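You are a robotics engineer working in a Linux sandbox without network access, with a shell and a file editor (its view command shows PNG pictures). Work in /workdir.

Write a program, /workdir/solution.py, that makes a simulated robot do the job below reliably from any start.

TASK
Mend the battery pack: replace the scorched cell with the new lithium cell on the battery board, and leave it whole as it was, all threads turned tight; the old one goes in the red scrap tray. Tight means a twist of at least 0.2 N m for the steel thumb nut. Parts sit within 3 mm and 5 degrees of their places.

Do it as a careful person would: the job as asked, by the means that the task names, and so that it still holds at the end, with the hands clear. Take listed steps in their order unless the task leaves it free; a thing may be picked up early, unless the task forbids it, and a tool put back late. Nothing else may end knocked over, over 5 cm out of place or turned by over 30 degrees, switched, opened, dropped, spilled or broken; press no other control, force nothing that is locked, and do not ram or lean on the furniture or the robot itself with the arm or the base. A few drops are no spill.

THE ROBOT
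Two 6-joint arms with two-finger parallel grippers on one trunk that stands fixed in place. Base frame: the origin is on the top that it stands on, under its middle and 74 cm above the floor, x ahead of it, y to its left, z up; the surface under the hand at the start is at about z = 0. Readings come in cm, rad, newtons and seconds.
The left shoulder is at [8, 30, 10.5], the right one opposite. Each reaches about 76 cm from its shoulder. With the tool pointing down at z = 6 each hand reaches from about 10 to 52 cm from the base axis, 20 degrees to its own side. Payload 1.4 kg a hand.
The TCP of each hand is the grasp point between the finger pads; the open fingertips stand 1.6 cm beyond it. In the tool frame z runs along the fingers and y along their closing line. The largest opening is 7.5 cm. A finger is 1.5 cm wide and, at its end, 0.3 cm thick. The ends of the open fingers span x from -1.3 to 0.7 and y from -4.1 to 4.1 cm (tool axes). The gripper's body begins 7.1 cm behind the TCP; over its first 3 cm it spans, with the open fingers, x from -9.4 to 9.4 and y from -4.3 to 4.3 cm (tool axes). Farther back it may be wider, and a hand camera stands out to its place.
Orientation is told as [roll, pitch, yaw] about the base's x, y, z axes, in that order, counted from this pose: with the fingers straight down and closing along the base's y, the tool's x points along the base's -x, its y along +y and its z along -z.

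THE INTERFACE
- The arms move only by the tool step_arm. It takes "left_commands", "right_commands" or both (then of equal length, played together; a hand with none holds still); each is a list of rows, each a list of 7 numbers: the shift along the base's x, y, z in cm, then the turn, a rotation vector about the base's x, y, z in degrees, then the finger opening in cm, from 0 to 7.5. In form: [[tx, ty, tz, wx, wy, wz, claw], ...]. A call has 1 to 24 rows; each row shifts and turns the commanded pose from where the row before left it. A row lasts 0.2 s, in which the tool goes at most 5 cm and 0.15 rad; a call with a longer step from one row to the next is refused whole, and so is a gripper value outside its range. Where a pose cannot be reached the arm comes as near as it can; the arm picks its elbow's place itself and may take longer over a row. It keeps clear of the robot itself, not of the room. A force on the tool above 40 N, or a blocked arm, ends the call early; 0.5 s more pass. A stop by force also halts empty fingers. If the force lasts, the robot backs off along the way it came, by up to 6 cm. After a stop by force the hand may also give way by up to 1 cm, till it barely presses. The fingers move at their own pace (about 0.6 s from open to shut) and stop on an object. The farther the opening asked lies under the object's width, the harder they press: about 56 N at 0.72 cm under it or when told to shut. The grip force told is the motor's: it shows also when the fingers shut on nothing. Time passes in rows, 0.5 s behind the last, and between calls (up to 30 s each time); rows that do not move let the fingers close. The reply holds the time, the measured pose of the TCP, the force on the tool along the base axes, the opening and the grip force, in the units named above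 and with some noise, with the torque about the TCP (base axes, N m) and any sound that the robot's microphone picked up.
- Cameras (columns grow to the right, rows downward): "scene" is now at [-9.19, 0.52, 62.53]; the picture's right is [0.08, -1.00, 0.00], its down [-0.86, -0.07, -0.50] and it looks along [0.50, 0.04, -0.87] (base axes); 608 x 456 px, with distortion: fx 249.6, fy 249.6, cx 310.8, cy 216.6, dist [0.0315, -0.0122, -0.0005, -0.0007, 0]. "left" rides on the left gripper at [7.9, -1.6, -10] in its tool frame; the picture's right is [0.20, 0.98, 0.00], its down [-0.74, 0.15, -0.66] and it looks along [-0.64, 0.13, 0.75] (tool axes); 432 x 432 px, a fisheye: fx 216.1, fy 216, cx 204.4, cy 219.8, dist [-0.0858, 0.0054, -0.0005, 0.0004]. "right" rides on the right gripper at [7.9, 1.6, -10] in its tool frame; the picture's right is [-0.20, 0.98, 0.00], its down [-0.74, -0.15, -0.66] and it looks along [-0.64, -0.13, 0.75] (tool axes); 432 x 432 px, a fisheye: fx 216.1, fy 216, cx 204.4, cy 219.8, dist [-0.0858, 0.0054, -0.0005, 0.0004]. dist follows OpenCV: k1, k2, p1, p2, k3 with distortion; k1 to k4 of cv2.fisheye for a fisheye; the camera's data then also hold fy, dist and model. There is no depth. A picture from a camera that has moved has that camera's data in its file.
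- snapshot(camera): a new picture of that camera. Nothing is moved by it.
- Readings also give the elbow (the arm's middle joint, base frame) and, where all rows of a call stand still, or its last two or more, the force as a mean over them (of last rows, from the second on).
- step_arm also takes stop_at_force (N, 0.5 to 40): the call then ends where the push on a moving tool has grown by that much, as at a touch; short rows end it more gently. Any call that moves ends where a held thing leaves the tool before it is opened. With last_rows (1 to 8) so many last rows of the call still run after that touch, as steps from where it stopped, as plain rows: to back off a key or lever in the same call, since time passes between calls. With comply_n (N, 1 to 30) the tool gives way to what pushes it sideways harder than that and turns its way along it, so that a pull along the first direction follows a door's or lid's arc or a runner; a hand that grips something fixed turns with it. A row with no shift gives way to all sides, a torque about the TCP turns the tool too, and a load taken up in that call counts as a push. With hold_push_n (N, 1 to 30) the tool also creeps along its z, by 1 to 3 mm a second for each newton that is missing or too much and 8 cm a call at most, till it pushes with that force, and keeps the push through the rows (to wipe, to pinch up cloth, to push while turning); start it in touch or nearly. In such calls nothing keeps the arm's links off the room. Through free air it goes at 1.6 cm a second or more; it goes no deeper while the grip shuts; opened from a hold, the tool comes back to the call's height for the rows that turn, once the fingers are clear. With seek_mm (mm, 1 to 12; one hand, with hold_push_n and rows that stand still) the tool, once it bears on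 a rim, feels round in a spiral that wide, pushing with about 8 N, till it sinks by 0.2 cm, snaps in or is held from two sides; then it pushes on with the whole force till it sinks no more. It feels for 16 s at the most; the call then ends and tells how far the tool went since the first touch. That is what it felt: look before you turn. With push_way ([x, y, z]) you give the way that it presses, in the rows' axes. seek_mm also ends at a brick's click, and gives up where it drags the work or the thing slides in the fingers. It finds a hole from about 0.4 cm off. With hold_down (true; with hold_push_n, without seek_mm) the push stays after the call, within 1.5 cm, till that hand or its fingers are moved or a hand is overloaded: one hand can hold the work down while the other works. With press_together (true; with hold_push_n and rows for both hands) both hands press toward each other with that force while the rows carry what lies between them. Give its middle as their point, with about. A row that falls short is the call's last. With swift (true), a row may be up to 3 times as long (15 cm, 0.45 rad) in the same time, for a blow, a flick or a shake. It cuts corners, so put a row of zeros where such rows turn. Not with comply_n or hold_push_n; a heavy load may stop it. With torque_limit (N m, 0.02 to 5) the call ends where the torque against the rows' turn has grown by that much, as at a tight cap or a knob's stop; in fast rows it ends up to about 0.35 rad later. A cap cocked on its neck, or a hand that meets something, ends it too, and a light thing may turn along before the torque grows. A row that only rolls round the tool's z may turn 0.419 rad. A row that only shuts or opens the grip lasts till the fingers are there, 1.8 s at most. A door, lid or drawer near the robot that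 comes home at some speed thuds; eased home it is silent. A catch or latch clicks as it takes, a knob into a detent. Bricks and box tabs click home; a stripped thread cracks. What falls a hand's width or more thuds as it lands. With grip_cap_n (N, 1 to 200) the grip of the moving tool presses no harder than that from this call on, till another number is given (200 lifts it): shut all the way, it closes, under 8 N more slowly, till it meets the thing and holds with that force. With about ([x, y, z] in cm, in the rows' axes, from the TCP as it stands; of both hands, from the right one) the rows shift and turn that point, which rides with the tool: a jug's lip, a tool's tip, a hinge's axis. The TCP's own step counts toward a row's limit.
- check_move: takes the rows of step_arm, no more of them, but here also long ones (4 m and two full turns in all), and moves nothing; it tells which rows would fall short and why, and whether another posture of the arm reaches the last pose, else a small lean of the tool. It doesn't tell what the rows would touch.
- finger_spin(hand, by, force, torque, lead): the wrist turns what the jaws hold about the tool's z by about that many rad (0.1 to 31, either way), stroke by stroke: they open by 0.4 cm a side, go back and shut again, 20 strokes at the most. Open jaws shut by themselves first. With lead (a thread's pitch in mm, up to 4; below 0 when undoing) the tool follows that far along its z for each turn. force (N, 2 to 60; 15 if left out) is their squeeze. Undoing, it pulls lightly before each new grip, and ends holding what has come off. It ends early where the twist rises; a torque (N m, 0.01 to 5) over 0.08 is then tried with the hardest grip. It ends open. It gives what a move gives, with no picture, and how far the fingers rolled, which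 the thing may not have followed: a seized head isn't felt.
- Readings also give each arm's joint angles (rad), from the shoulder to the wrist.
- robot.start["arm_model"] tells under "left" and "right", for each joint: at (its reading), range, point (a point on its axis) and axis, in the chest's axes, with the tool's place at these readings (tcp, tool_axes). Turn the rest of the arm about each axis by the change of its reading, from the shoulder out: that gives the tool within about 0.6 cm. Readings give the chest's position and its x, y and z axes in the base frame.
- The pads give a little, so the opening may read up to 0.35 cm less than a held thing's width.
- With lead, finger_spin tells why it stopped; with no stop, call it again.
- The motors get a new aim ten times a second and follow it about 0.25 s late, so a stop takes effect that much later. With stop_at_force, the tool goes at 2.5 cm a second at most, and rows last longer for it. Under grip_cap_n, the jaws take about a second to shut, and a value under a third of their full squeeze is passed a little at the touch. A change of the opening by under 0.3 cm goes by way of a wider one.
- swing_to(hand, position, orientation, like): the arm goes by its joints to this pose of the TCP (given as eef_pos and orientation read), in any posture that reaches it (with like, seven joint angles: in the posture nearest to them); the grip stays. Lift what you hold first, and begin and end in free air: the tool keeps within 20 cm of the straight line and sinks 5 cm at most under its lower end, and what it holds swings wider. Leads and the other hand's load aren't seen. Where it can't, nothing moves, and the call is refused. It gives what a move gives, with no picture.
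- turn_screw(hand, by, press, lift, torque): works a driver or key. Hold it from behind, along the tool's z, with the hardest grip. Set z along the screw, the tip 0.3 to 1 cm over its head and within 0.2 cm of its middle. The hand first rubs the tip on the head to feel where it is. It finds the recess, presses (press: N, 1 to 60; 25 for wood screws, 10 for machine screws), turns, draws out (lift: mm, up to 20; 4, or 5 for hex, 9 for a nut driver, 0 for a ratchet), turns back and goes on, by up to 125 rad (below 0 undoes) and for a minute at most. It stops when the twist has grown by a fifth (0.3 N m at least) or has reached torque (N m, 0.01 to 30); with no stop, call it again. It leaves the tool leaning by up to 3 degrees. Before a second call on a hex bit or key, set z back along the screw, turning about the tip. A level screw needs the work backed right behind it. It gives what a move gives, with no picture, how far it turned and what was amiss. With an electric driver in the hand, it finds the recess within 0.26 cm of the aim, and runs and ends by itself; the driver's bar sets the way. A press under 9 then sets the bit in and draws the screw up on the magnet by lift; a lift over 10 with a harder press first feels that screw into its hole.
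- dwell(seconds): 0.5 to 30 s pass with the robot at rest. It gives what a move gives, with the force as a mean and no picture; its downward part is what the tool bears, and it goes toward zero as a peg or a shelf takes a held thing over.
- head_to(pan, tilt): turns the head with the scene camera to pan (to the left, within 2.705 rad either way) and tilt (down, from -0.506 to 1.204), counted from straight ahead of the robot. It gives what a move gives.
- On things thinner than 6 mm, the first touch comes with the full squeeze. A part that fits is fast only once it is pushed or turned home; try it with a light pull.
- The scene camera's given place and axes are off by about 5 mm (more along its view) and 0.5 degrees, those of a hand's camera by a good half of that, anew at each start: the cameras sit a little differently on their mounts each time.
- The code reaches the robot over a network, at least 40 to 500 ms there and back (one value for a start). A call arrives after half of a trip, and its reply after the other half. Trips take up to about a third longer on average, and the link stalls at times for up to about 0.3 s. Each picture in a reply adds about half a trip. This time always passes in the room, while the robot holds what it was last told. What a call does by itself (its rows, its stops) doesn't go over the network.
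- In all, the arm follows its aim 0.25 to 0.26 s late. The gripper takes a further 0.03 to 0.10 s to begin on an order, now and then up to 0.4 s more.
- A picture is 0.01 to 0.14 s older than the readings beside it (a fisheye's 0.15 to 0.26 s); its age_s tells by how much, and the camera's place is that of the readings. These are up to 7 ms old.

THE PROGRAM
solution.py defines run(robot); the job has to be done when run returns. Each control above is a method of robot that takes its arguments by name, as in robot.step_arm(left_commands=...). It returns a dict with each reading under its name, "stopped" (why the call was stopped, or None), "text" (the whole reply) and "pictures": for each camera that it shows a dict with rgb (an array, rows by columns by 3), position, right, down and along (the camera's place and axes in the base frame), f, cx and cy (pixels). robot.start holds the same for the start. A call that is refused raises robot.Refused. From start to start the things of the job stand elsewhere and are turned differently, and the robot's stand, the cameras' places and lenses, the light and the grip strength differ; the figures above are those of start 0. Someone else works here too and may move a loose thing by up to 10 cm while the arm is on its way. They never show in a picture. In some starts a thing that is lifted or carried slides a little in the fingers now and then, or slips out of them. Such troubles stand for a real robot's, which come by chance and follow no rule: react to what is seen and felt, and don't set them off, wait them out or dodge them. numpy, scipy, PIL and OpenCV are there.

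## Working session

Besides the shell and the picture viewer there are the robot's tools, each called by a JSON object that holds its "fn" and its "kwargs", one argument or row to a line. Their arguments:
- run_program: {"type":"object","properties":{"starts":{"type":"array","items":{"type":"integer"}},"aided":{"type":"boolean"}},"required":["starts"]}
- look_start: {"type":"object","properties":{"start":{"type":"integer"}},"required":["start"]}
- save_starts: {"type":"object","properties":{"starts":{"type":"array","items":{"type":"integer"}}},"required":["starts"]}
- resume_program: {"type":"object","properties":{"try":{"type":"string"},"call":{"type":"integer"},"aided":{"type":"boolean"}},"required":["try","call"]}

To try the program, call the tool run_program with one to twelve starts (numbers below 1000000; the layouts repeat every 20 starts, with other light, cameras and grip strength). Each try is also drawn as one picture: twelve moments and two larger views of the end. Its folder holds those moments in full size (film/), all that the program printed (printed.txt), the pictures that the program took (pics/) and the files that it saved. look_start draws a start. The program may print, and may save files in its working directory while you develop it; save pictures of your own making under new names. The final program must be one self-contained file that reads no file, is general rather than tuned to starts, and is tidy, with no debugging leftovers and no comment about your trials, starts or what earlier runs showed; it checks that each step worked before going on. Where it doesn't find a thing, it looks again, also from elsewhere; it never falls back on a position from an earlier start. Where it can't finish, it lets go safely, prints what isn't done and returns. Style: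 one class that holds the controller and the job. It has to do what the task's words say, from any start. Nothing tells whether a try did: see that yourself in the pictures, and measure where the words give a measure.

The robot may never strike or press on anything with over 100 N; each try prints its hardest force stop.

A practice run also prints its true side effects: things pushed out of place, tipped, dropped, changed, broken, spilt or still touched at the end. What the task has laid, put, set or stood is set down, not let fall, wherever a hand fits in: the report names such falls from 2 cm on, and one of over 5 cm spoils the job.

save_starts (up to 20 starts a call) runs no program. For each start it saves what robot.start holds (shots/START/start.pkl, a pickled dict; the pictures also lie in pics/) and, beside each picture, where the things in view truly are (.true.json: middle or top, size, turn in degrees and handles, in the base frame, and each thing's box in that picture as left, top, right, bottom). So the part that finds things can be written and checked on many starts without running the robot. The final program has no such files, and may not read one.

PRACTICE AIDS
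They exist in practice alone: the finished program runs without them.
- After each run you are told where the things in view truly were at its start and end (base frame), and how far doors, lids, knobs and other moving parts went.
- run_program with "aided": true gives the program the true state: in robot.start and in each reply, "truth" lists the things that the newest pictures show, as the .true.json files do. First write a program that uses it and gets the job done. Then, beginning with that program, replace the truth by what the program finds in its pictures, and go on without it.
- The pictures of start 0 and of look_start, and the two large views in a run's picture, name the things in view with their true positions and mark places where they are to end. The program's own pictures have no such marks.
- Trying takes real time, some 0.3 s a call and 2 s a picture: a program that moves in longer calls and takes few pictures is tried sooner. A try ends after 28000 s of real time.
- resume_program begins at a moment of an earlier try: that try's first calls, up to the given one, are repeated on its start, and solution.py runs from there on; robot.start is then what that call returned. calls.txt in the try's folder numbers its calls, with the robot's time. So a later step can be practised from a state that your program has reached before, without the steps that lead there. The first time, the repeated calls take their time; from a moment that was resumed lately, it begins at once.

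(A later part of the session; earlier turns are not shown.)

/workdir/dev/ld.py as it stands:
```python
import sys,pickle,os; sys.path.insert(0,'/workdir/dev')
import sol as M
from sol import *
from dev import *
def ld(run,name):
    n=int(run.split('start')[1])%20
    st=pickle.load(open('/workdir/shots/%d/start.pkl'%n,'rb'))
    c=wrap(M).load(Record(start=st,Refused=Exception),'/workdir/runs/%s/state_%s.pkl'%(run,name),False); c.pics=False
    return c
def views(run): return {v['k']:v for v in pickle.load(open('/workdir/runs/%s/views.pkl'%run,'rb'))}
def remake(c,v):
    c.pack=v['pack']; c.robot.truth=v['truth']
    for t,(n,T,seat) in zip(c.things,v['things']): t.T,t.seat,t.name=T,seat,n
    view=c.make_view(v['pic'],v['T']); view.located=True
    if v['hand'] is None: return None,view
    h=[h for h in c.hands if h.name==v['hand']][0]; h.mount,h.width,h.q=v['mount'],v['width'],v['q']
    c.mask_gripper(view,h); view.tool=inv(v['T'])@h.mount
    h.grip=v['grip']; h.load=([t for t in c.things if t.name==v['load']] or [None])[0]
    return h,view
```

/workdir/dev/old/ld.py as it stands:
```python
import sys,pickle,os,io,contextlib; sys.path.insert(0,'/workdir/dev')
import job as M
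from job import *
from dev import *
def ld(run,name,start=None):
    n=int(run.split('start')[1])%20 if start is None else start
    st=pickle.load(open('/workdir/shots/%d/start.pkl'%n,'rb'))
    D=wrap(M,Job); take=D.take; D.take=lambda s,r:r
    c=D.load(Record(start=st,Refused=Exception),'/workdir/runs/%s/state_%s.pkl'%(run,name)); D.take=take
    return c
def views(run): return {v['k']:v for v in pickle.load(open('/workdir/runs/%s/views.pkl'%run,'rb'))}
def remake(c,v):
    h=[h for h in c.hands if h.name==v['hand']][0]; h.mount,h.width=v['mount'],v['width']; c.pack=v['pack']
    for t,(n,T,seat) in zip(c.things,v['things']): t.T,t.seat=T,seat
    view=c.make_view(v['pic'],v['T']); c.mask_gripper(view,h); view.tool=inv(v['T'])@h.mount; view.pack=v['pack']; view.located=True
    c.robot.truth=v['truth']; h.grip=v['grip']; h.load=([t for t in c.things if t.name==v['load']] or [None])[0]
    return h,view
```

```bash
cd /workdir; ls; ls dev; wc -l dev/sol.py; cat dev/t74.py
```

```text
__pycache__
build_log.sh
ctx.sh
dev
kin.py
m.sh
mont.py
pics
runs
shots
show.sh
solution.py
start0
sum.sh
v
zoom.py
__pycache__
ba.py
cam.py
cls.pkl
dev.py
drift.py
e1.py
e10.py
e11.py
e12.py
e13.py
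e14.py
e15.py
e16.py
e17.py
e18.py
e19.py
e2.py
e20.py
e21.py
e22.py
e23.py
e24.py
e25.py
e26.py
e3.py
e4.py
e5.py
e6.py
e7.py
e8.py
e9.py
ed.py
fing.pkl
fing.py
holds.py
kerr.py
ld.py
mv.py
near.pkl
nuts.pkl
off.py
old
plog.py
poses.pkl
poses2.pkl
slips.py
sol.py
sol_024.py
sol_026.py
sol_027.py
sol_028.py
sol_029.py
stiff.py
stub_cyc.py
stub_drop.py
stub_full.py
stub_sab.py
t1.py
t10.py
t11.py
t12.py
t13.py
t14.py
t15.py
t16.py
t17.py
t18.py
t19.py
t2.py
t20.py
t21.py
t22.py
t23.py
t24.py
t25.py
t26.py
t27.py
t28.py
t29.py
t3.py
t30.py
t31.py
t32.py
t33.py
t34.py
t35.py
t36.py
t37.py
t38.py
t39.py
t4.py
t40.py
t41.py
t42.py
t43.py
t44.py
t45.py
t46.py
t47.py
t48.py
t49.py
t5.py
t50.py
t51.py
t52.py
t53.py
t54.py
t55.py
t56.py
t57.py
t58.py
t59.py
t6.py
t60.py
t61.py
t62.py
t62h.py
t63.py
t64.py
t65.py
t66.py
t67.py
t68.py
t7.py
t70.py
t71.py
t72.py
t73.py
t74.py
t8.py
t9.py
tb.py
vis.py
1772 dev/sol.py
from ld import *
LOG[0]=open(os.devnull,'w')
import time
c=ld('029_start106','t1'); c.passes=lambda *a:True; c.make_way=lambda h:None
rng=np.random.default_rng(0); cell=c.new
for h in c.hands: h.load=None; h.q=h.zero.copy()
goal=c.pack@cell.place; n=0
while n<40:
    T=shift(rng.uniform(-14,20),rng.uniform(-38,38),1.9)@spin(rng.uniform(-3.2,3.2))@tilted(np.pi/2)
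    if c.room(apply(T,corners(CELL,2.)),cell).min()<.05: continue
    n+=1; cell.T=T; path=[]; t0=time.time(); start=fmto(T)
    for it in range(6):
        ends=[cell.T[:3,3],goal[:3,3]]
        options=[(h,goal) for h in c.by_distance(*ends)]+[(h,None) for h in sorted(c.by_distance(ends[0]),key=lambda h:not c.handy(h,cell,cell.T))]
        for h,g in options:
            G=c.plan(h,cell,g,ACROSS)
            if G is not None: break
        else: path.append('STUCK'); break
        path.append('%s %.2f'%(h.name[0],lean_of(G)))
        if g is not None: break
        if not lies(CELL,cell.T): cell.T=cell.T@spin(yaw_of(inv(cell.T)@G))
        h.load=cell; h.grip=inv(G)@cell.T
        try: cell.T=c.free_spot(h,c.by_distance(goal[:3,3])[0])
        except RuntimeError: path.append('NOSPOT'); h.load=None; break
        h.load=None; path.append(str(cell.T[:3,3].round(0)))
    print(T[:2,3].round(0),round(np.degrees(np.arctan2(T[1,2],T[0,2]))),*path,'%.0fs'%(time.time()-t0))
```

```bash
cd /workdir; sed -n 1,620p dev/sol.py
```

```text
from itertools import islice, product
from types import SimpleNamespace as Record

import cv2
import numpy as np
from numpy.linalg import inv, norm
from scipy.spatial.transform import Rotation
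from scipy.special import expit

# Lengths are in cm. The board frame has its origin on the desk under the middle of the pack,
# x away from the robot and y along the row of cells. A pose is a 4 x 4 matrix.
MAT_TOP = 1.0
MAT = ((-12, -36, 0), (18, 36, MAT_TOP))
PLATE = ((-4.2, -9.5, 1), (4.2, 9.5, 1.55))
BASE = ((-1.56, -8, 1.6), (1.56, 8, 2.15))
SOCKETS = ((-1.5, -5.1, 2.2), (1.5, 5.1, 3.4))
PLUG = ((-3.35, -6.77, 1.55), (-1.85, -5.23, 2.4))
STAND = ((-2.63, -26.62, 1), (.63, -17.38, 2.6))
RESTS = (((6.5, -16, 1), (11.5, -15, 2)), ((6.5, -25, 1), (11.5, -24, 2)))
LEAFLET = ((23, -26, 0), (44, 26, 26))
POST_Y, POST_TOP, STUD_TOP = 6.8, 8.7, 10.5
SLOT_Y, SLOT_FLOOR, SLOT_RIM = (3.6, 1.2, -1.2, -3.6), 2.2, 3.4
POSTS = [((-.5, y - .5, 2.4), (.5, y + .5, POST_TOP)) for y in (POST_Y, -POST_Y)]
STUDS = [((-.3, y - .3, POST_TOP), (.3, y + .3, STUD_TOP)) for y in (POST_Y, -POST_Y)]
BAR_TOP, THREAD_TURNS, THREAD_PITCH = 9.7, 6, .1
STRIPS = [((-.41, a, .5), (.41, b, .56)) for a, b in ((-5.65, -2.98), (-1.81, 1.81), (2.98, 5.65))]    # on the bar
NUB, BAND = .15, 1.85    # a cell's plus button, and where its red band begins
DISC, HUB = .9, .85      # the thickness of a nut's knurled disc, and the radius of the hub beneath it
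TRAY_FLOOR = 1.4
MEETING = (27, 0, 25)    # where the hands pass a thing, in the base frame
CLEAR = 12.5    # what moves across the board stays above this height

# Outline of one finger in the tool frame, with y counted from its pad.
FINGER_TIP = 1.65
FINGER_OUTER = ((.58, .385, 1.29), (.66, .755, -1.18), (.71, 1.627, -3.41))
FINGER_INNER = ((-1.2, .1, 1.29), (-2.13, .1, .09), (-3.09, .1, -1.41), (-4.41, .1, -3.41))
TOOL_DOWN = np.diag([-1., 1., -1.])
JOINTS = [0, 1, 3, 4, 5, 6]
TIP = np.array([-.2, 0, FINGER_TIP])
PAD = TIP - [0, 0, .6]
PLAY = np.array([.006, .016, .016, .012, .010, .010])    # joint lag from friction, rad
LEVER = np.array([33., 30., 33., 19., 17., 8.])          # tool travel for a joint's rad
STIFFNESS = np.array([80., 80., 80., 10., 10., 10.])     # N m for a joint's rad
SPIN_LEAN = np.radians(9.3)                              # at this lean the wrist stands over the fingertips
STROKE, NUT_CLAW = 3.4, 4.4
ALL_YAWS = np.arange(-np.pi, np.pi, np.pi / 12)
ACROSS = np.array([-np.pi / 2, np.pi / 2])               # yaws at which the fingers close across the row of cells
AROUND = [(0, 0), (0, 0), (0, 1), (0, -1), (1, 0), (-1, 0), (0, 2), (0, -2), (1, 1), (-1, -1), (1, -1), (-1, 1)]
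TWIST = .38                                              # N m at the wrist for a tight nut, friction included
HOLD_DOWN = 9                                            # N that keep the pack from turning along with a nut

# Colour classes; a negative one stands for all other colours.
ANY, BLUE, ORANGE, YELLOW, DARK, RED, GREEN, WRAP, CHARRED, MOTTLED, STEEL = range(11)

# Kinds of things: half sizes, the colour class inside their edges and the step of a search for them; the leans and
# the depth of the fingers on them, and how far they may turn in the grip. One that is round about z has rims (radius,
# z), a waist where it is gripped when it has toppled, and tilts at which it can be set down. A cell's z points to plus.
NUT = Record(half=np.array([1.3, 1.3, .7]), colour=ANY, step=.35, leans=(SPIN_LEAN,), depth=1.15, skew=.07,
             round=True, rims=((1.3, .7), (1.3, .7 - DISC), (HUB, -.7)), waist=.25, tilts=(0, 1.85, np.pi),
             rests=((np.pi, [0]), (np.pi / 2, ALL_YAWS[::2])), slopes=())
CELL = Record(half=np.array([.9, .9, 3.25]), colour=WRAP, step=.5, leans=(.4, .25, .1), depth=2., skew=.25,
              round=True, rims=((.9, 3.25), (.9, -3.25)), waist=1.6, tilts=(0, np.pi / 2),
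              rests=((np.pi / 2, ALL_YAWS),), slopes=(-.7, -.35, .35, .7))
BAR = Record(half=np.array([1.3, 8.2, .5]), colour=ANY, step=.5, leans=(.25, .1), depth=.75, skew=.25, round=False,
             rests=[(roll, np.arange(0, np.pi, .13)) for roll in np.arange(4) * np.pi / 2],
             slopes=(-.55, -.35, -.15, .15, .35, .55))
TRAY = Record(half=np.array([4.5, 6., 1.4]), colour=RED, step=1., round=False, rests=((0, ALL_YAWS[12:]),), slopes=())
TRAY_PARTS = (((-4.5, -6, -1.4), (4.5, 6, -1)), ((-4.5, -6, -1), (-4, 6, 1.4)), ((4, -6, -1), (4.5, 6, 1.4)),
              ((-4, -6, -1), (4, -5.5, 1.4)), ((-4, 5.5, -1), (4, 6, 1.4)))
SPARE_LEANS = (-.1, -.3, .45, .65, -.55)    # for things that lie close to others
RIGHTING_LEANS = (-.6, .72)                 # the gripper's body comes near the floor at these


def pose(R=None, p=(0, 0, 0)):
    T = np.eye(4)
    if R is not None:
        T[:3, :3] = R[:3, :3]
    T[:3, 3] = p
    return T


def shift(x=0., y=0., z=0.):
    return pose(p=(x, y, z))


def turn(v):
    return cv2.Rodrigues(np.array(v, float))[0]


def rotvec(R):
    return Rotation.from_matrix(R[:3, :3]).as_rotvec()


def apply(T, points):
    return np.asarray(points, float) @ T[:3, :3].T + T[:3, 3]


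def spread_over(poses, points):
    return np.einsum('nij,kj->nki', poses[:, :3, :3], points) + poses[:, None, :3, 3]


def unit(v):
    return v / (norm(v, axis=-1, keepdims=True) + 1e-12)


def gap(A, B):
    """The shift and the turn that lead from pose B to pose A."""
    return np.r_[A[:3, 3] - B[:3, 3], rotvec(A[:3, :3] @ B[:3, :3].T)]


def moved(T, step):
    return pose(turn(step[3:]) @ T[:3, :3], T[:3, 3] + step[:3])


def nudge(x, pivot=(0, 0, 0)):
    """A small shift x[:3] and a turn x[3:6] about the pivot."""
    R = turn(x[3:6])
    return pose(R, np.add(x[:3], pivot) - R @ pivot)


def spin(yaw):
    return pose(turn([0, 0, yaw]))


def tilted(angle):
    return pose(turn([0, angle, 0]))


def lattice(*axes):
    return np.stack(np.meshgrid(*axes, indexing='ij'), -1).reshape(-1, len(axes)).astype(float)


def tool_pose(p, yaw=0., lean=0.):
    """Fingers down at p, turned by yaw and leant about their closing line."""
    return pose(turn([0, 0, yaw]) @ turn([0, -lean, 0]) @ TOOL_DOWN, p)


def camera_pose(pic):
    u, _, vt = np.linalg.svd(np.array([pic['right'], pic['down'], pic['along']]).T)
    return pose(u @ vt, pic['position'])


def project(pic, points):
    x, y, z = np.moveaxis(points, -1, 0)
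    k = pic['dist']
    if pic['model'] == 'fisheye':
        r = np.hypot(x, y) + 1e-12
        angle = np.minimum(np.arctan2(r, z), 1.8)
        scale = angle * np.polyval([*k[3::-1], 1], angle ** 2) / r
        u, v = x * scale, y * scale
    else:
        a, b = x / np.maximum(z, 1e-3), y / np.maximum(z, 1e-3)
        r2 = np.minimum(a * a + b * b, 3)
        scale = 1 + r2 * (k[0] + r2 * (k[1] + r2 * k[4]))
        u = a * scale + 2 * k[2] * a * b + k[3] * (r2 + 2 * a * a)
        v = b * scale + 2 * k[3] * a * b + k[2] * (r2 + 2 * b * b)
    return np.stack([pic['f'] * u + pic['cx'], pic['fy'] * v + pic['cy']], -1)


def sample(image, pixels):
    flat = np.clip(pixels, -9, 9999).reshape(-1, 2).astype(np.float32)
    grid = np.pad(flat, ((0, 256 - len(flat) % 256), (0, 0))).reshape(-1, 256, 2)
    values = cv2.remap(image, grid, None, cv2.INTER_LINEAR).reshape(-1, *image.shape[2:])
    return values[:len(flat)].reshape(pixels.shape[:-1] + image.shape[2:])


# An outline is an array with one row for each point: place, tangent, outward way, colour class.
def line(a, b, outward, colour, step):
    a, b = np.asarray(a, float), np.asarray(b, float)
    n = max(1, int(norm(b - a) / step))
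    points = a + (np.arange(n)[:, None] + .5) / n * (b - a)
    return np.hstack([points, np.tile([*unit(b - a), *outward, colour], (n, 1))])


def arc(radius, z, colour, n, middle=0., span=2 * np.pi, y=0.):
    angle = middle + span * ((np.arange(n) + .5) / n - .5)
    c, s, zero = np.cos(angle), np.sin(angle), np.zeros(n)
    return np.stack([radius * c, y + radius * s, zero + z, -s, c, zero, c, s, zero, zero + colour], 1)


def box_outline(box, eye, colour, step):
    """The silhouette of a box from eye or, with no eye, the rim of its top."""
    low, high = np.array(box, float)
    rows = []
    for i, j, k in ((0, 1, 2), (1, 0, 2), (2, 0, 1)):
        for sj, sk in ((-1, -1), (-1, 1), (1, -1), (1, 1)):
            outward = np.zeros(3)
            outward[j], outward[k] = sj, sk
            a = np.where(outward > 0, high, low)
            b = a.copy()
            a[i], b[i] = low[i] + .15, high[i] - .15
            if eye is None:
                wanted, outward[2] = i != 2 and sk > 0, 0
            else:
                wanted = (sj * (eye[j] - a[j]) > 0) != (sk * (eye[k] - a[k]) > 0)
            if wanted and b[i] > a[i]:
                rows.append(line(a, b, outward, colour, step))
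    return np.vstack(rows)


def cylinder_outline(radius, half, eye, colour):
    """The silhouette of a cylinder about z from eye. The colour does not hold for its faces."""
    facing = np.arctan2(eye[1], eye[0])
    side = np.arccos(min(1, radius / (norm(eye[:2]) + 1e-9)))
    rows = []
    for z in (half, -half):
        if eye[2] / z > 1:
            rows.append(arc(radius, z, ANY, 16, facing + np.pi, 2 * (np.pi - side) - .2))
        elif side > .2:
            rows.append(arc(radius, z, colour, 14, facing, 2 * side - .3))
            rows[-1][:, 8] = np.sign(z)
    for angle in (facing - side, facing + side) if side > .2 else ():
        way = np.array([np.cos(angle), np.sin(angle), 0])
        rows.append(line(radius * way - [0, 0, half - .1], radius * way + [0, 0, half - .1], way, colour, .25))
    return np.vstack(rows)


def nut_outline(eye):
    """The edges of a nut's disc, hub and hole that show to eye."""
    radius, _, half = NUT.half
    facing, rows = np.arctan2(eye[1], eye[0]), []
    for r, low, high in ((radius, half - DISC, half), (HUB, -half, half - DISC)):
        rows += [arc(r, z, ANY, int(22 * r)) for z in (low, high)]
        if norm(eye[:2]) > .4 * norm(eye):
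            for angle in facing + np.array([-1, 1]) * np.arccos(r / norm(eye[:2])):
                way = np.array([np.cos(angle), np.sin(angle), 0])
                rows.append(line(r * way + [0, 0, low], r * way + [0, 0, high], way, ANY, .22))
    if abs(eye[2]) > .3 * norm(eye):
        rows.append(arc(.3, half * np.sign(eye[2]), ANY, 10))
    rows = np.vstack(rows)
    rays = rows[:, None, :3] + np.geomspace(.05, 1.8, 7)[:, None] * unit(eye - rows[:, :3])[:, None]
    r, z = norm(rays[..., :2], axis=2) + .01, rays[..., 2]
    return rows[~((abs(z) < half - .002) & (r < np.where(z > half - DISC + .002, radius, HUB))).any(1)]


def outline_of(thing, eye, colour):
    """The edges that a thing shows to eye, both in its own frame."""
    kind, facing = thing.kind, np.arctan2(eye[1], eye[0])
    radius, _, half = kind.half
    if kind is CELL:
        rows = [carried(shift(z=-NUB / 2), cylinder_outline(radius, half - NUB / 2, eye + [0, 0, NUB / 2], colour))]
        if thing.seat is None and norm(eye[:2]) > 3:
            rows.append(arc(radius, BAND, RED, 20, facing, 2.2))
            rows[-1][:, 6:9] = 0, 0, -1
    elif kind is NUT:
        rows = [nut_outline(eye)]
    else:
        rows = [box_outline((-kind.half, kind.half), eye, colour, .3)]
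        if kind is TRAY:    # it narrows toward its foot
            rows[0][:, :2] *= 1 - .035 * (half - rows[0][:, 2:3])
        elif abs(eye[2]) > 2:
            rows += ([box_outline(strip, None, ORANGE, .2) for strip in STRIPS] if eye[2] > 0 else
                     [arc(.35, -half, -DARK, 12, y=y) for y in SLOT_Y])
            rows += [arc(.4, half * np.sign(eye[2]), ANY, 12, y=y) for y in (POST_Y, -POST_Y) if thing.seat is None]
    return np.vstack(rows)


def marks_of(thing, rest, eye):
    """Groups of points on and around a thing, each with the colour class that it should show. A cell faces along x."""
    kind = thing.kind
    x, y, z = kind.half
    if kind is CELL:
        parts = ([((-2, -.5, 1), GREEN)] if thing.colour == WRAP else
                 [((-2.7, 1.3), MOTTLED), ((-1.2, -.5, .2), CHARRED)])
        return [*[(lattice([.8], [-.4, .4], heights), colour) for heights, colour in parts],
                (lattice([.8], [-.4, .4], [2.2, 2.7]), RED), (lattice([0], [-1.6, 1.6], [-2, 0, 1.3]), -parts[0][1])]
    if kind is NUT and lies(kind, rest):    # its faces mirror the mat; the top of its rim shines
        return [(arc(x, z, ANY, 5, np.arctan2(*rest[2, 1::-1]), 1.8)[:, :3], STEEL) for z in (.05, .45)]
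    if kind is NUT:
        return [(arc(.9, kind.waist, ANY, 8)[:, :3], STEEL)]
    around = box_outline((-kind.half - [1, 1, 0], kind.half + [1, 1, -z]), None, ANY, 2.5)[:, :3]
    if kind is BAR:
        side = np.sign(apply(inv(rest), eye)[2])    # copper strips show on its top, and none beneath
        middle = lattice([0], np.linspace(-4.8, 4.8, 3 if side > 0 else 5), [side * z])
        return [(lattice([-.85, .85], np.linspace(-7.6, 7.6, 7), [side * z]), DARK), (around, -DARK),
                (lattice([0], SLOT_Y, [side * z]), -DARK), (middle, side * ORANGE)]
    return [(box_outline((.9 * -kind.half, .9 * kind.half), None, ANY, 2.5)[:, :3], RED), (around, -WRAP)]


def carried(T, outline):
    return np.hstack([apply(T, outline[:, :3]), outline[:, 3:6] @ T[:3, :3].T, outline[:, 6:9] @ T[:3, :3].T,
                      outline[:, 9:]])


def hidden(points, eye, box):
    """Which points lie in the box, or behind it as seen from eye."""
    way, ends = eye - points + 1e-9, []
    for margin in (.12, -.04):
        a, b = (np.array(box[0]) - margin - points) / way, (np.array(box[1]) + margin - points) / way
        ends += [np.minimum(a, b).max(-1), np.maximum(a, b).min(-1)]
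    near, far, inner_near, inner_far = ends
    return (near < 1) & ((near < far) & (near > 0) | (inner_near < inner_far) & (inner_far > 0))


def hull(width):
    """Points on the gripper in the tool frame."""
    fingers = [lattice(np.linspace(back, .7, 3 - int(back / 1.5)),
                       [-width / 2 - thick, -width / 2, width / 2, width / 2 + thick], [z])
               for z, back, thick in ((FINGER_TIP, -1, .35), (0, -2.2, .6), (-1.5, -3.1, .9), (-3.2, -4.4, 1.7),
                                      (-4.2, -8.5, 2.2), (-5.4, -9.4, 2.7))]
    return np.vstack([*fingers, lattice(np.linspace(-9.4, 1, 8), np.linspace(-4.3, 4.3, 7), [-7.1]),
                      lattice([3.5, 6, 8, 10], [-3, -1, 1, 3], [-7.6])])


def corners(kind, step=99.):
    return lattice(*[np.linspace(-h, h, 2 + int(2 * h / step)) for h in kind.half])


def height(kind, T):
    """How high the middle of a thing at pose T is over the floor on which it rests."""
    if kind.round:
        return max(np.hypot(*T[2, :2]) * radius - T[2, 2] * z for radius, z in kind.rims)
    return abs(T[2, :3]) @ kind.half


def lies(kind, T):
    """Whether a round thing is on its side."""
    return kind.round and abs(T[2, 2]) < .8


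def toppled(kind, T):
    return kind.round and T[2, 2] < .8


def squared(kind, T, tool):
    """The pose of a loose thing at T once the fingers have shut on it."""
< truncated lines 327-360 >
... for name, side in (('left', 1), ('right', -1))]
        self.pack = self.pack_place = np.eye(4)
        self.things = []
        self.bar = self.add('contact bar', BAR, shift(z=BAR_TOP - BAR.half[2]))
        self.nuts = [self.add(f'{side} nut', NUT, shift(0, y, BAR_TOP + NUT.half[2]))
                     for side, y in (('right', -POST_Y), ('left', POST_Y))]
        self.cells = [self.add('cell', CELL, shift(0, y, SLOT_FLOOR + CELL.half[2])) for y in SLOT_Y]
        self.new, self.tray = self.add('new cell', CELL), self.add('scrap tray', TRAY)
        self.old = None
        self.take(robot.start)

    def add(self, name, kind, seat=None):
        """A thing has a pose T on the board (None while unknown) and, while it sits on the pack, a seat there."""
        thing = Record(name=name, kind=kind, colour=kind.colour, seat=seat, place=seat, T=seat, turns=0.)
        self.things.append(thing)
        return thing

    # ---------------------------------------------------------------- pictures

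    def make_view(self, pic, T):
        """Colour maps of a picture, balanced on the mat. T leads from the board to the camera."""
        rgb = pic['rgb'].astype(np.float32)
        log = np.log(cv2.GaussianBlur(rgb, (0, 0), .8) + 6)
        free = np.zeros(rgb.shape[:2], np.float32)
        free[3:-3, 3:-3] = 1
        if pic['model'] == 'fisheye':
            rows, columns = np.indices(free.shape)
            free *= np.hypot(columns - pic['cx'], rows - pic['cy']) < .97 * pic['f']
        grid = project(pic, apply(T, [(x, y, MAT_TOP) for x in range(-10, 17, 2) for y in range(-34, 35, 2)]))
        tones = sample(log, grid)[sample(free, grid) > .9]
        if len(tones) < 10:
            tones = log[free > 0]
        tones = tones[tones[:, 1] >= np.percentile(tones[:, 1], 30)]
        blueness = tones[:, 2] - tones[:, 0]
        mat = np.median(tones[blueness >= np.median(blueness)], 0)
        r, g, b = np.moveaxis(log - mat, 2, 0)
        blue = expit((.17 - np.hypot(b - r, 1.5 * (b - g))) / .03) * expit((g + .75) / .1)
        red = expit((r - g - .48) / .06) * expit((b - g + .16 + .3 * (r - g)) / .04)
        green = expit((g - r - .2) / .06) * expit((g - b - .13) / .03)
        maps = {BLUE: blue, RED: red, GREEN: green,
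                WRAP: np.maximum(red, green), CHARRED: expit((-g - .8) / .1), DARK: expit((-g - .4) / .1),
                MOTTLED: expit((g - b - .27) / .03) * expit((1.05 - r + g) / .08),
                ORANGE: expit((r - b - .85) / .08) * expit((r - g - .48) / .05),
                YELLOW: expit((g - b - .55) / .08) * expit((.45 - r + g) / .05),
                STEEL: expit((.15 - np.hypot(r - g - .2, b - g + .11)) / .025) * expit((g + .85) / .07)}
        maps.update({-colour: 1 - member for colour, member in maps.items()})
        balanced = cv2.GaussianBlur(rgb, (0, 0), .6) * (100 / np.exp(mat))
        return Record(pic=pic, T=T, rgb=balanced, maps=maps, free=free, lens=free)

    def find_edges(self, view, outline, reach):
        """For each point of an outline (camera frame) the nearest fitting edge, within reach pixels."""
        points = outline[:, :3]
        at = project(view.pic, points)
        along = unit(project(view.pic, points + .02 * outline[:, 3:6]) - at)
        outward = project(view.pic, points + .02 * outline[:, 6:9]) - at
        across = along[:, ::-1] * [1, -1]
        across *= np.sign((outward * across).sum(1))[:, None]
        steps = np.arange(-reach - 2, reach + 2.1, .5)
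        scan = at[:, None] + steps[:, None] * across[:, None]
        colour = sum(sample(view.rgb, scan + d * along[:, None]) for d in (-1, 0, 1)) / 3
        slope = norm(colour[:, 5:-3] - colour[:, 3:-5], axis=2)
        fitting = np.ones_like(slope)
        for kind in set(outline[:, 9].astype(int)) - {ANY}:
            member = sample(view.maps[kind], scan[outline[:, 9] == kind])
            fitting[outline[:, 9] == kind] = member[:, :-8] - member[:, 8:]
        peak = np.zeros(slope.shape, bool)
        peak[:, 1:-1] = (slope[:, 1:-1] >= slope[:, :-2]) & (slope[:, 1:-1] > slope[:, 2:])
        score = fitting * np.sqrt(slope) / (1 + (steps[4:-4] / reach) ** 2 / 2)
        score *= peak & (fitting > .3) & (slope > 3)
        i, j = np.arange(len(points)), np.clip(score.argmax(1), 1, score.shape[1] - 2)
        a, b, c = slope[i, j - 1], slope[i, j], slope[i, j + 1]
        offset = steps[4:-4][j] + np.clip(.25 * (a - c) / (a - 2 * b + c - 1e-6), -.25, .25)
        seen = sample(view.free, at) > .9
        return at + offset[:, None] * across, across, seen & (score.max(1) > 0), seen

    def align(self, views, outlines, place, spread, reaches):
        """Fits unknowns x, each within about its spread, so that each outline lies on the edges in its view.

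        An outline is a function of the eye; place(x) gives for each the pose of its body before the camera."""
        spread = np.array(spread, float)
        loose, x = np.flatnonzero(spread), np.zeros(len(spread))

        def miss(x):
            pixels = [project(view.pic, apply(T, part[:, :3])) for view, T, part in zip(views, place(x), parts)]
            return ((np.vstack(pixels) - hit) * across).sum(1)[found]

        for reach in reaches:
            parts = [outline(inv(T)[:3, 3]) for T, outline in zip(place(x), outlines)]
            edges = [self.find_edges(view, carried(T, part), reach) for view, T, part in zip(views, place(x), parts)]
            hit, across, found, seen = map(np.concatenate, zip(*edges))
            for scale in (reach / 2, reach / 3, reach / 5, reach / 5):
                e = miss(x)
                J = np.stack([(miss(x + 1e-4 * np.eye(len(x))[k]) - e) / 1e-4 for k in loose], 1)
                weight = 1 / (1 + (e / scale) ** 2) / (2 * scale) ** 2
                H = J.T @ (J * weight[:, None]) + np.diag(spread[loose] ** -2)
                x[loose] -= np.linalg.solve(H, J.T @ (weight * e) + x[loose] / spread[loose] ** 2)
        e, doubt, good = miss(x), np.zeros(len(x)), found.copy()
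        doubt[loose], good[found] = np.sqrt(np.diag(inv(H))), abs(e) < .8
        cuts = np.cumsum([len(part) for part in parts])[:-1]
        return Record(T=place(x)[0], poses=place(x), x=x, doubt=doubt, good=good.sum(),
                      share=good.sum() / max(1, seen.sum()),
                      each=[(g.sum(), s.sum()) for g, s in zip(np.split(good, cuts), np.split(seen, cuts))])

    def solids(self, *but):
        """The pose and the box of everything known on the mat."""
        solids = [(np.eye(4), box) for box in (STAND, *RESTS, LEAFLET)]
        solids += [(self.pack, box) for box in (PLATE, SOCKETS, PLUG, *POSTS, *STUDS)]
        for thing in self.things:
            if thing.T is not None and all(thing is not other for other in but):
                boxes = TRAY_PARTS if thing.kind is TRAY else [(-thing.kind.half, thing.kind.half)]
                solids += [(thing.T, box) for box in boxes]
        return solids

    def in_sight(self, points, eye, *but):
        """Which points no known thing hides from eye."""
        keep = np.ones(points.shape[:-1], bool)
        for frame, box in self.solids(*but):
            keep &= ~hidden(apply(inv(frame), points), apply(inv(frame), eye), box)
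        return keep

    def unhidden(self, T, rows, eye, *but):
        return rows[self.in_sight(apply(T, rows[:, :3]), apply(T, eye), *but)]

    def thing_outline(self, thing, T, eye, colour=None):
        return self.unhidden(T, outline_of(thing, eye, thing.colour if colour is None else colour), eye, thing)

    def board_outline(self, eye):
        rows = [box_outline(MAT, None, BLUE, 1.)] + [box_outline(box, eye, -BLUE, .5) for box in (STAND, *RESTS)]
        return self.unhidden(np.eye(4), np.vstack(rows), eye)

    def pack_outline(self, eye):
        base = box_outline(BASE, eye, ORANGE, .35)
        base = base[(abs(base[:, 1]) > 5.3) | (base[:, 2] < BASE[0][2] + .01)]
        rows = np.vstack([box_outline(PLATE, None, -BLUE, .4), base, box_outline(PLUG, eye, YELLOW, .3)])
        seated = [carried(thing.seat, self.thing_outline(thing, thing.T, apply(inv(thing.seat), eye)))
                  for thing in self.things if thing.seat is not None]
        return np.vstack([self.unhidden(self.pack, rows, eye), *seated])

    def locate(self, view, guess, spread, reaches, pivot):
        """Fits the camera's pose over the board and the pack's place on it."""
        def place(x):
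            T = guess @ nudge(x, pivot)
            return T, T @ self.pack @ nudge(x[6:])
        return self.align((view, view), (self.board_outline, self.pack_outline), place,
                          [*spread, .25, .25, 0, 0, 0, .025], reaches)

    def finger_outline(self, width):
        rows = []
        for side in (-1, 1):
            for corners, outward, step in ((FINGER_OUTER, side, .2), (FINGER_INNER, -side, .25)):
                corners = (np.array(corners) + [0, width / 2, 0]) * [1, side, 1]
                rows += [line(a, b, (0, outward, 0), ANY, step) for a, b in zip(corners, corners[1:])]
            a, b = np.array([(.58, width / 2 + y, FINGER_TIP) for y in (.14, .22)]) * [1, side, 1]
            rows.append(line(a, b, (0, 0, 1), ANY, .02))
        return np.vstack(rows)

    def mask_gripper(self, view, hand):
        """Takes the hand's own fingers and body out of the picture's free area."""
        mask = np.zeros(view.free.shape, np.uint8)
        finger = np.array([(.6, 0, FINGER_TIP), (.6, .33, FINGER_TIP), (-1, 0, FINGER_TIP), (-1, .33, FINGER_TIP),
                           *FINGER_OUTER, *FINGER_INNER, (.8, 0, -6.5), (.8, 2.7, -5), (.8, 2.7, -7), (-6, 0, -7)])
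        parts = [(part + [0, hand.width / 2, 0]) * [1, side, 1]
                 for part in (finger[[0, 1, 2, 3, 4, 5, 7, 8, 9]], finger[[5, 6, 8, 9, 10, 11, 12, 13, 14]])
                 for side in (-1, 1)]
        parts += [np.array([(x, y + dy, z) for x in (-5, 1) for dy in (0, 2.5) for z in (-5.3, -14)])
                  for y in (-5, -2.5, 0, 2.5)]
        for part in parts:
            pixels = project(view.pic, apply(hand.mount, part))
            cv2.fillConvexPoly(mask, cv2.convexHull(np.round(pixels).astype(np.int32)), 1)
        view.free = view.lens * (1 - cv2.dilate(mask, np.ones((7, 7), np.uint8)))

    def blue_score(self, view, poses, rim):
        """How well the mat's blue ends at a rim, for each of these poses of it before the camera."""
        points = np.vstack([rim[:, :3] - .9 * rim[:, 6:9], rim[:, :3] + .9 * rim[:, 6:9]])
        blue = cv2.GaussianBlur(view.maps[BLUE], (0, 0), 1.5)
        pixels = project(view.pic, spread_over(poses, points))
        inner, outer = np.split(sample(blue, pixels), 2, axis=1)
        seen = np.minimum(*np.split(sample(view.free, pixels), 2, axis=1))
        return ((inner - outer) * seen * np.sign(rim[:, 9])).sum(1)

    def board_score(self, view, poses):
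        plate = carried(self.pack, box_outline(PLATE, None, -BLUE, .8))
        rim = np.vstack([box_outline(MAT, None, BLUE, 1.5), plate, box_outline(STAND, None, -BLUE, .8)])
        return self.blue_score(view, poses, rim)

    def board_in(self, pic):
        """The board's pose in the base frame from a picture of the scene camera, or None."""
        eye = inv(camera_pose(pic))
        view = self.make_view(pic, eye @ shift(30, 0))
        best = np.array([32., 0., 0.])
        for span, step in (((16, 24, .3), (1.5, 1.5, .1)), ((1.5, 1.5, .08), (.5, .5, .02))):
            grid = np.stack(np.meshgrid(*[np.arange(-a, a + 1e-6, b) for a, b in zip(span, step)]), -1)
            grid = best + grid.reshape(-1, 3)
            poses = np.array([eye @ pose(turn([0, 0, yaw]), (x, y, 0)) for x, y, yaw in grid])
            pick = self.board_score(view, poses).argmax()
            best = grid[pick]
        view = self.make_view(pic, poses[pick])
        fit = self.locate(view, view.T, [2, 2, 1, .015, .015, .1], (5, 3, 2, 1.5), (0, 0, 0))
        if fit.good < 90 or fit.share < .35:
            return None
        found = inv(eye) @ fit.T
        return pose(turn([0, 0, rotvec(found)[2]]), [*found[:2, 3], 0])

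    def look(self, hand, touching=False):
        """Takes a picture with the hand's camera and learns from it where the hand truly is."""
        pic = self.robot.snapshot(camera=hand.name)['pictures'][hand.name]
        view = self.make_view(pic, hand.mount @ inv(self.where(hand)))
        self.mask_gripper(view, hand)
        self.carry(hand)
        tcp = self.where(hand)[:3, 3]
        fit = None
        if hand.sights:
            fit = self.locate(view, view.T, [.5] * 3 + [.03] * 3, (7, 4, 2, 1.5), tcp)
        if fit is None or fit.share < .6:
            steps = np.radians(np.arange(-8, 8.1, 1.6))
            poses = np.array([view.T @ nudge([0, 0, 0, *angles], tcp) for angles in lattice(steps, steps, steps)])
            best = poses[self.board_score(view, poses).argmax()]
            wide = self.locate(view, best, [1.] * 3 + [.05] * 3, (12, 8, 5, 3, 2, 1.5), tcp)
            if fit is None or wide.good > fit.good:
                fit = wide
        view.located = fit.good >= 50 and fit.share >= .5 and fit.doubt[:3].max() < .35
        view.shows_pack = view.located and fit.each[1][0] > max(50, .45 * fit.each[1][1])
        if view.located:
            view.T = fit.T
            if view.shows_pack:
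                self.pack = inv(fit.T) @ fit.poses[1]
            if not touching:
                self.learn(hand, inv(fit.T) @ hand.mount)
            self.carry(hand)
        view.tool = inv(view.T) @ hand.mount
        return view

    def carry(self, hand):
        """Moves the poses of things along with the hand and the pack."""
        if hand.load is not None:
            hand.load.T = self.where(hand) @ hand.grip
        for thing in self.things:
            if thing.seat is not None:
                thing.T = self.pack @ thing.seat

    def calibrate(self, hand):
        """Finds how the camera sits on the hand from the open fingers in its picture."""
        view = self.look(hand)
        view.free = view.lens
        fit = self.align([view], [lambda eye: self.finger_outline(hand.width)],
                         lambda x: [hand.mount @ nudge(x, inv(hand.mount)[:3, 3])], [.4] * 3 + [.005] * 3,
                         (12, 7, 4, 2, 1.5))
        if not view.located or fit.share < .7:
            return False
        hand.mount, hand.sights = fit.T, []
        self.learn(hand, inv(view.T) @ hand.mount)
        return True

    # ---------------------------------------------------------------- the arms

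    def make_hand(self, name, side):
        start = self.robot.start
        model = start['arm_model'][name]
        chest = pose(np.array(start['chest axes']).T, start['chest position'])
        hand = Record(name=name, side=side, zero=np.array(model['at'])[JOINTS], limits=np.array(model['range'])[JOINTS],
                      points=apply(chest, model['point'])[JOINTS],
```

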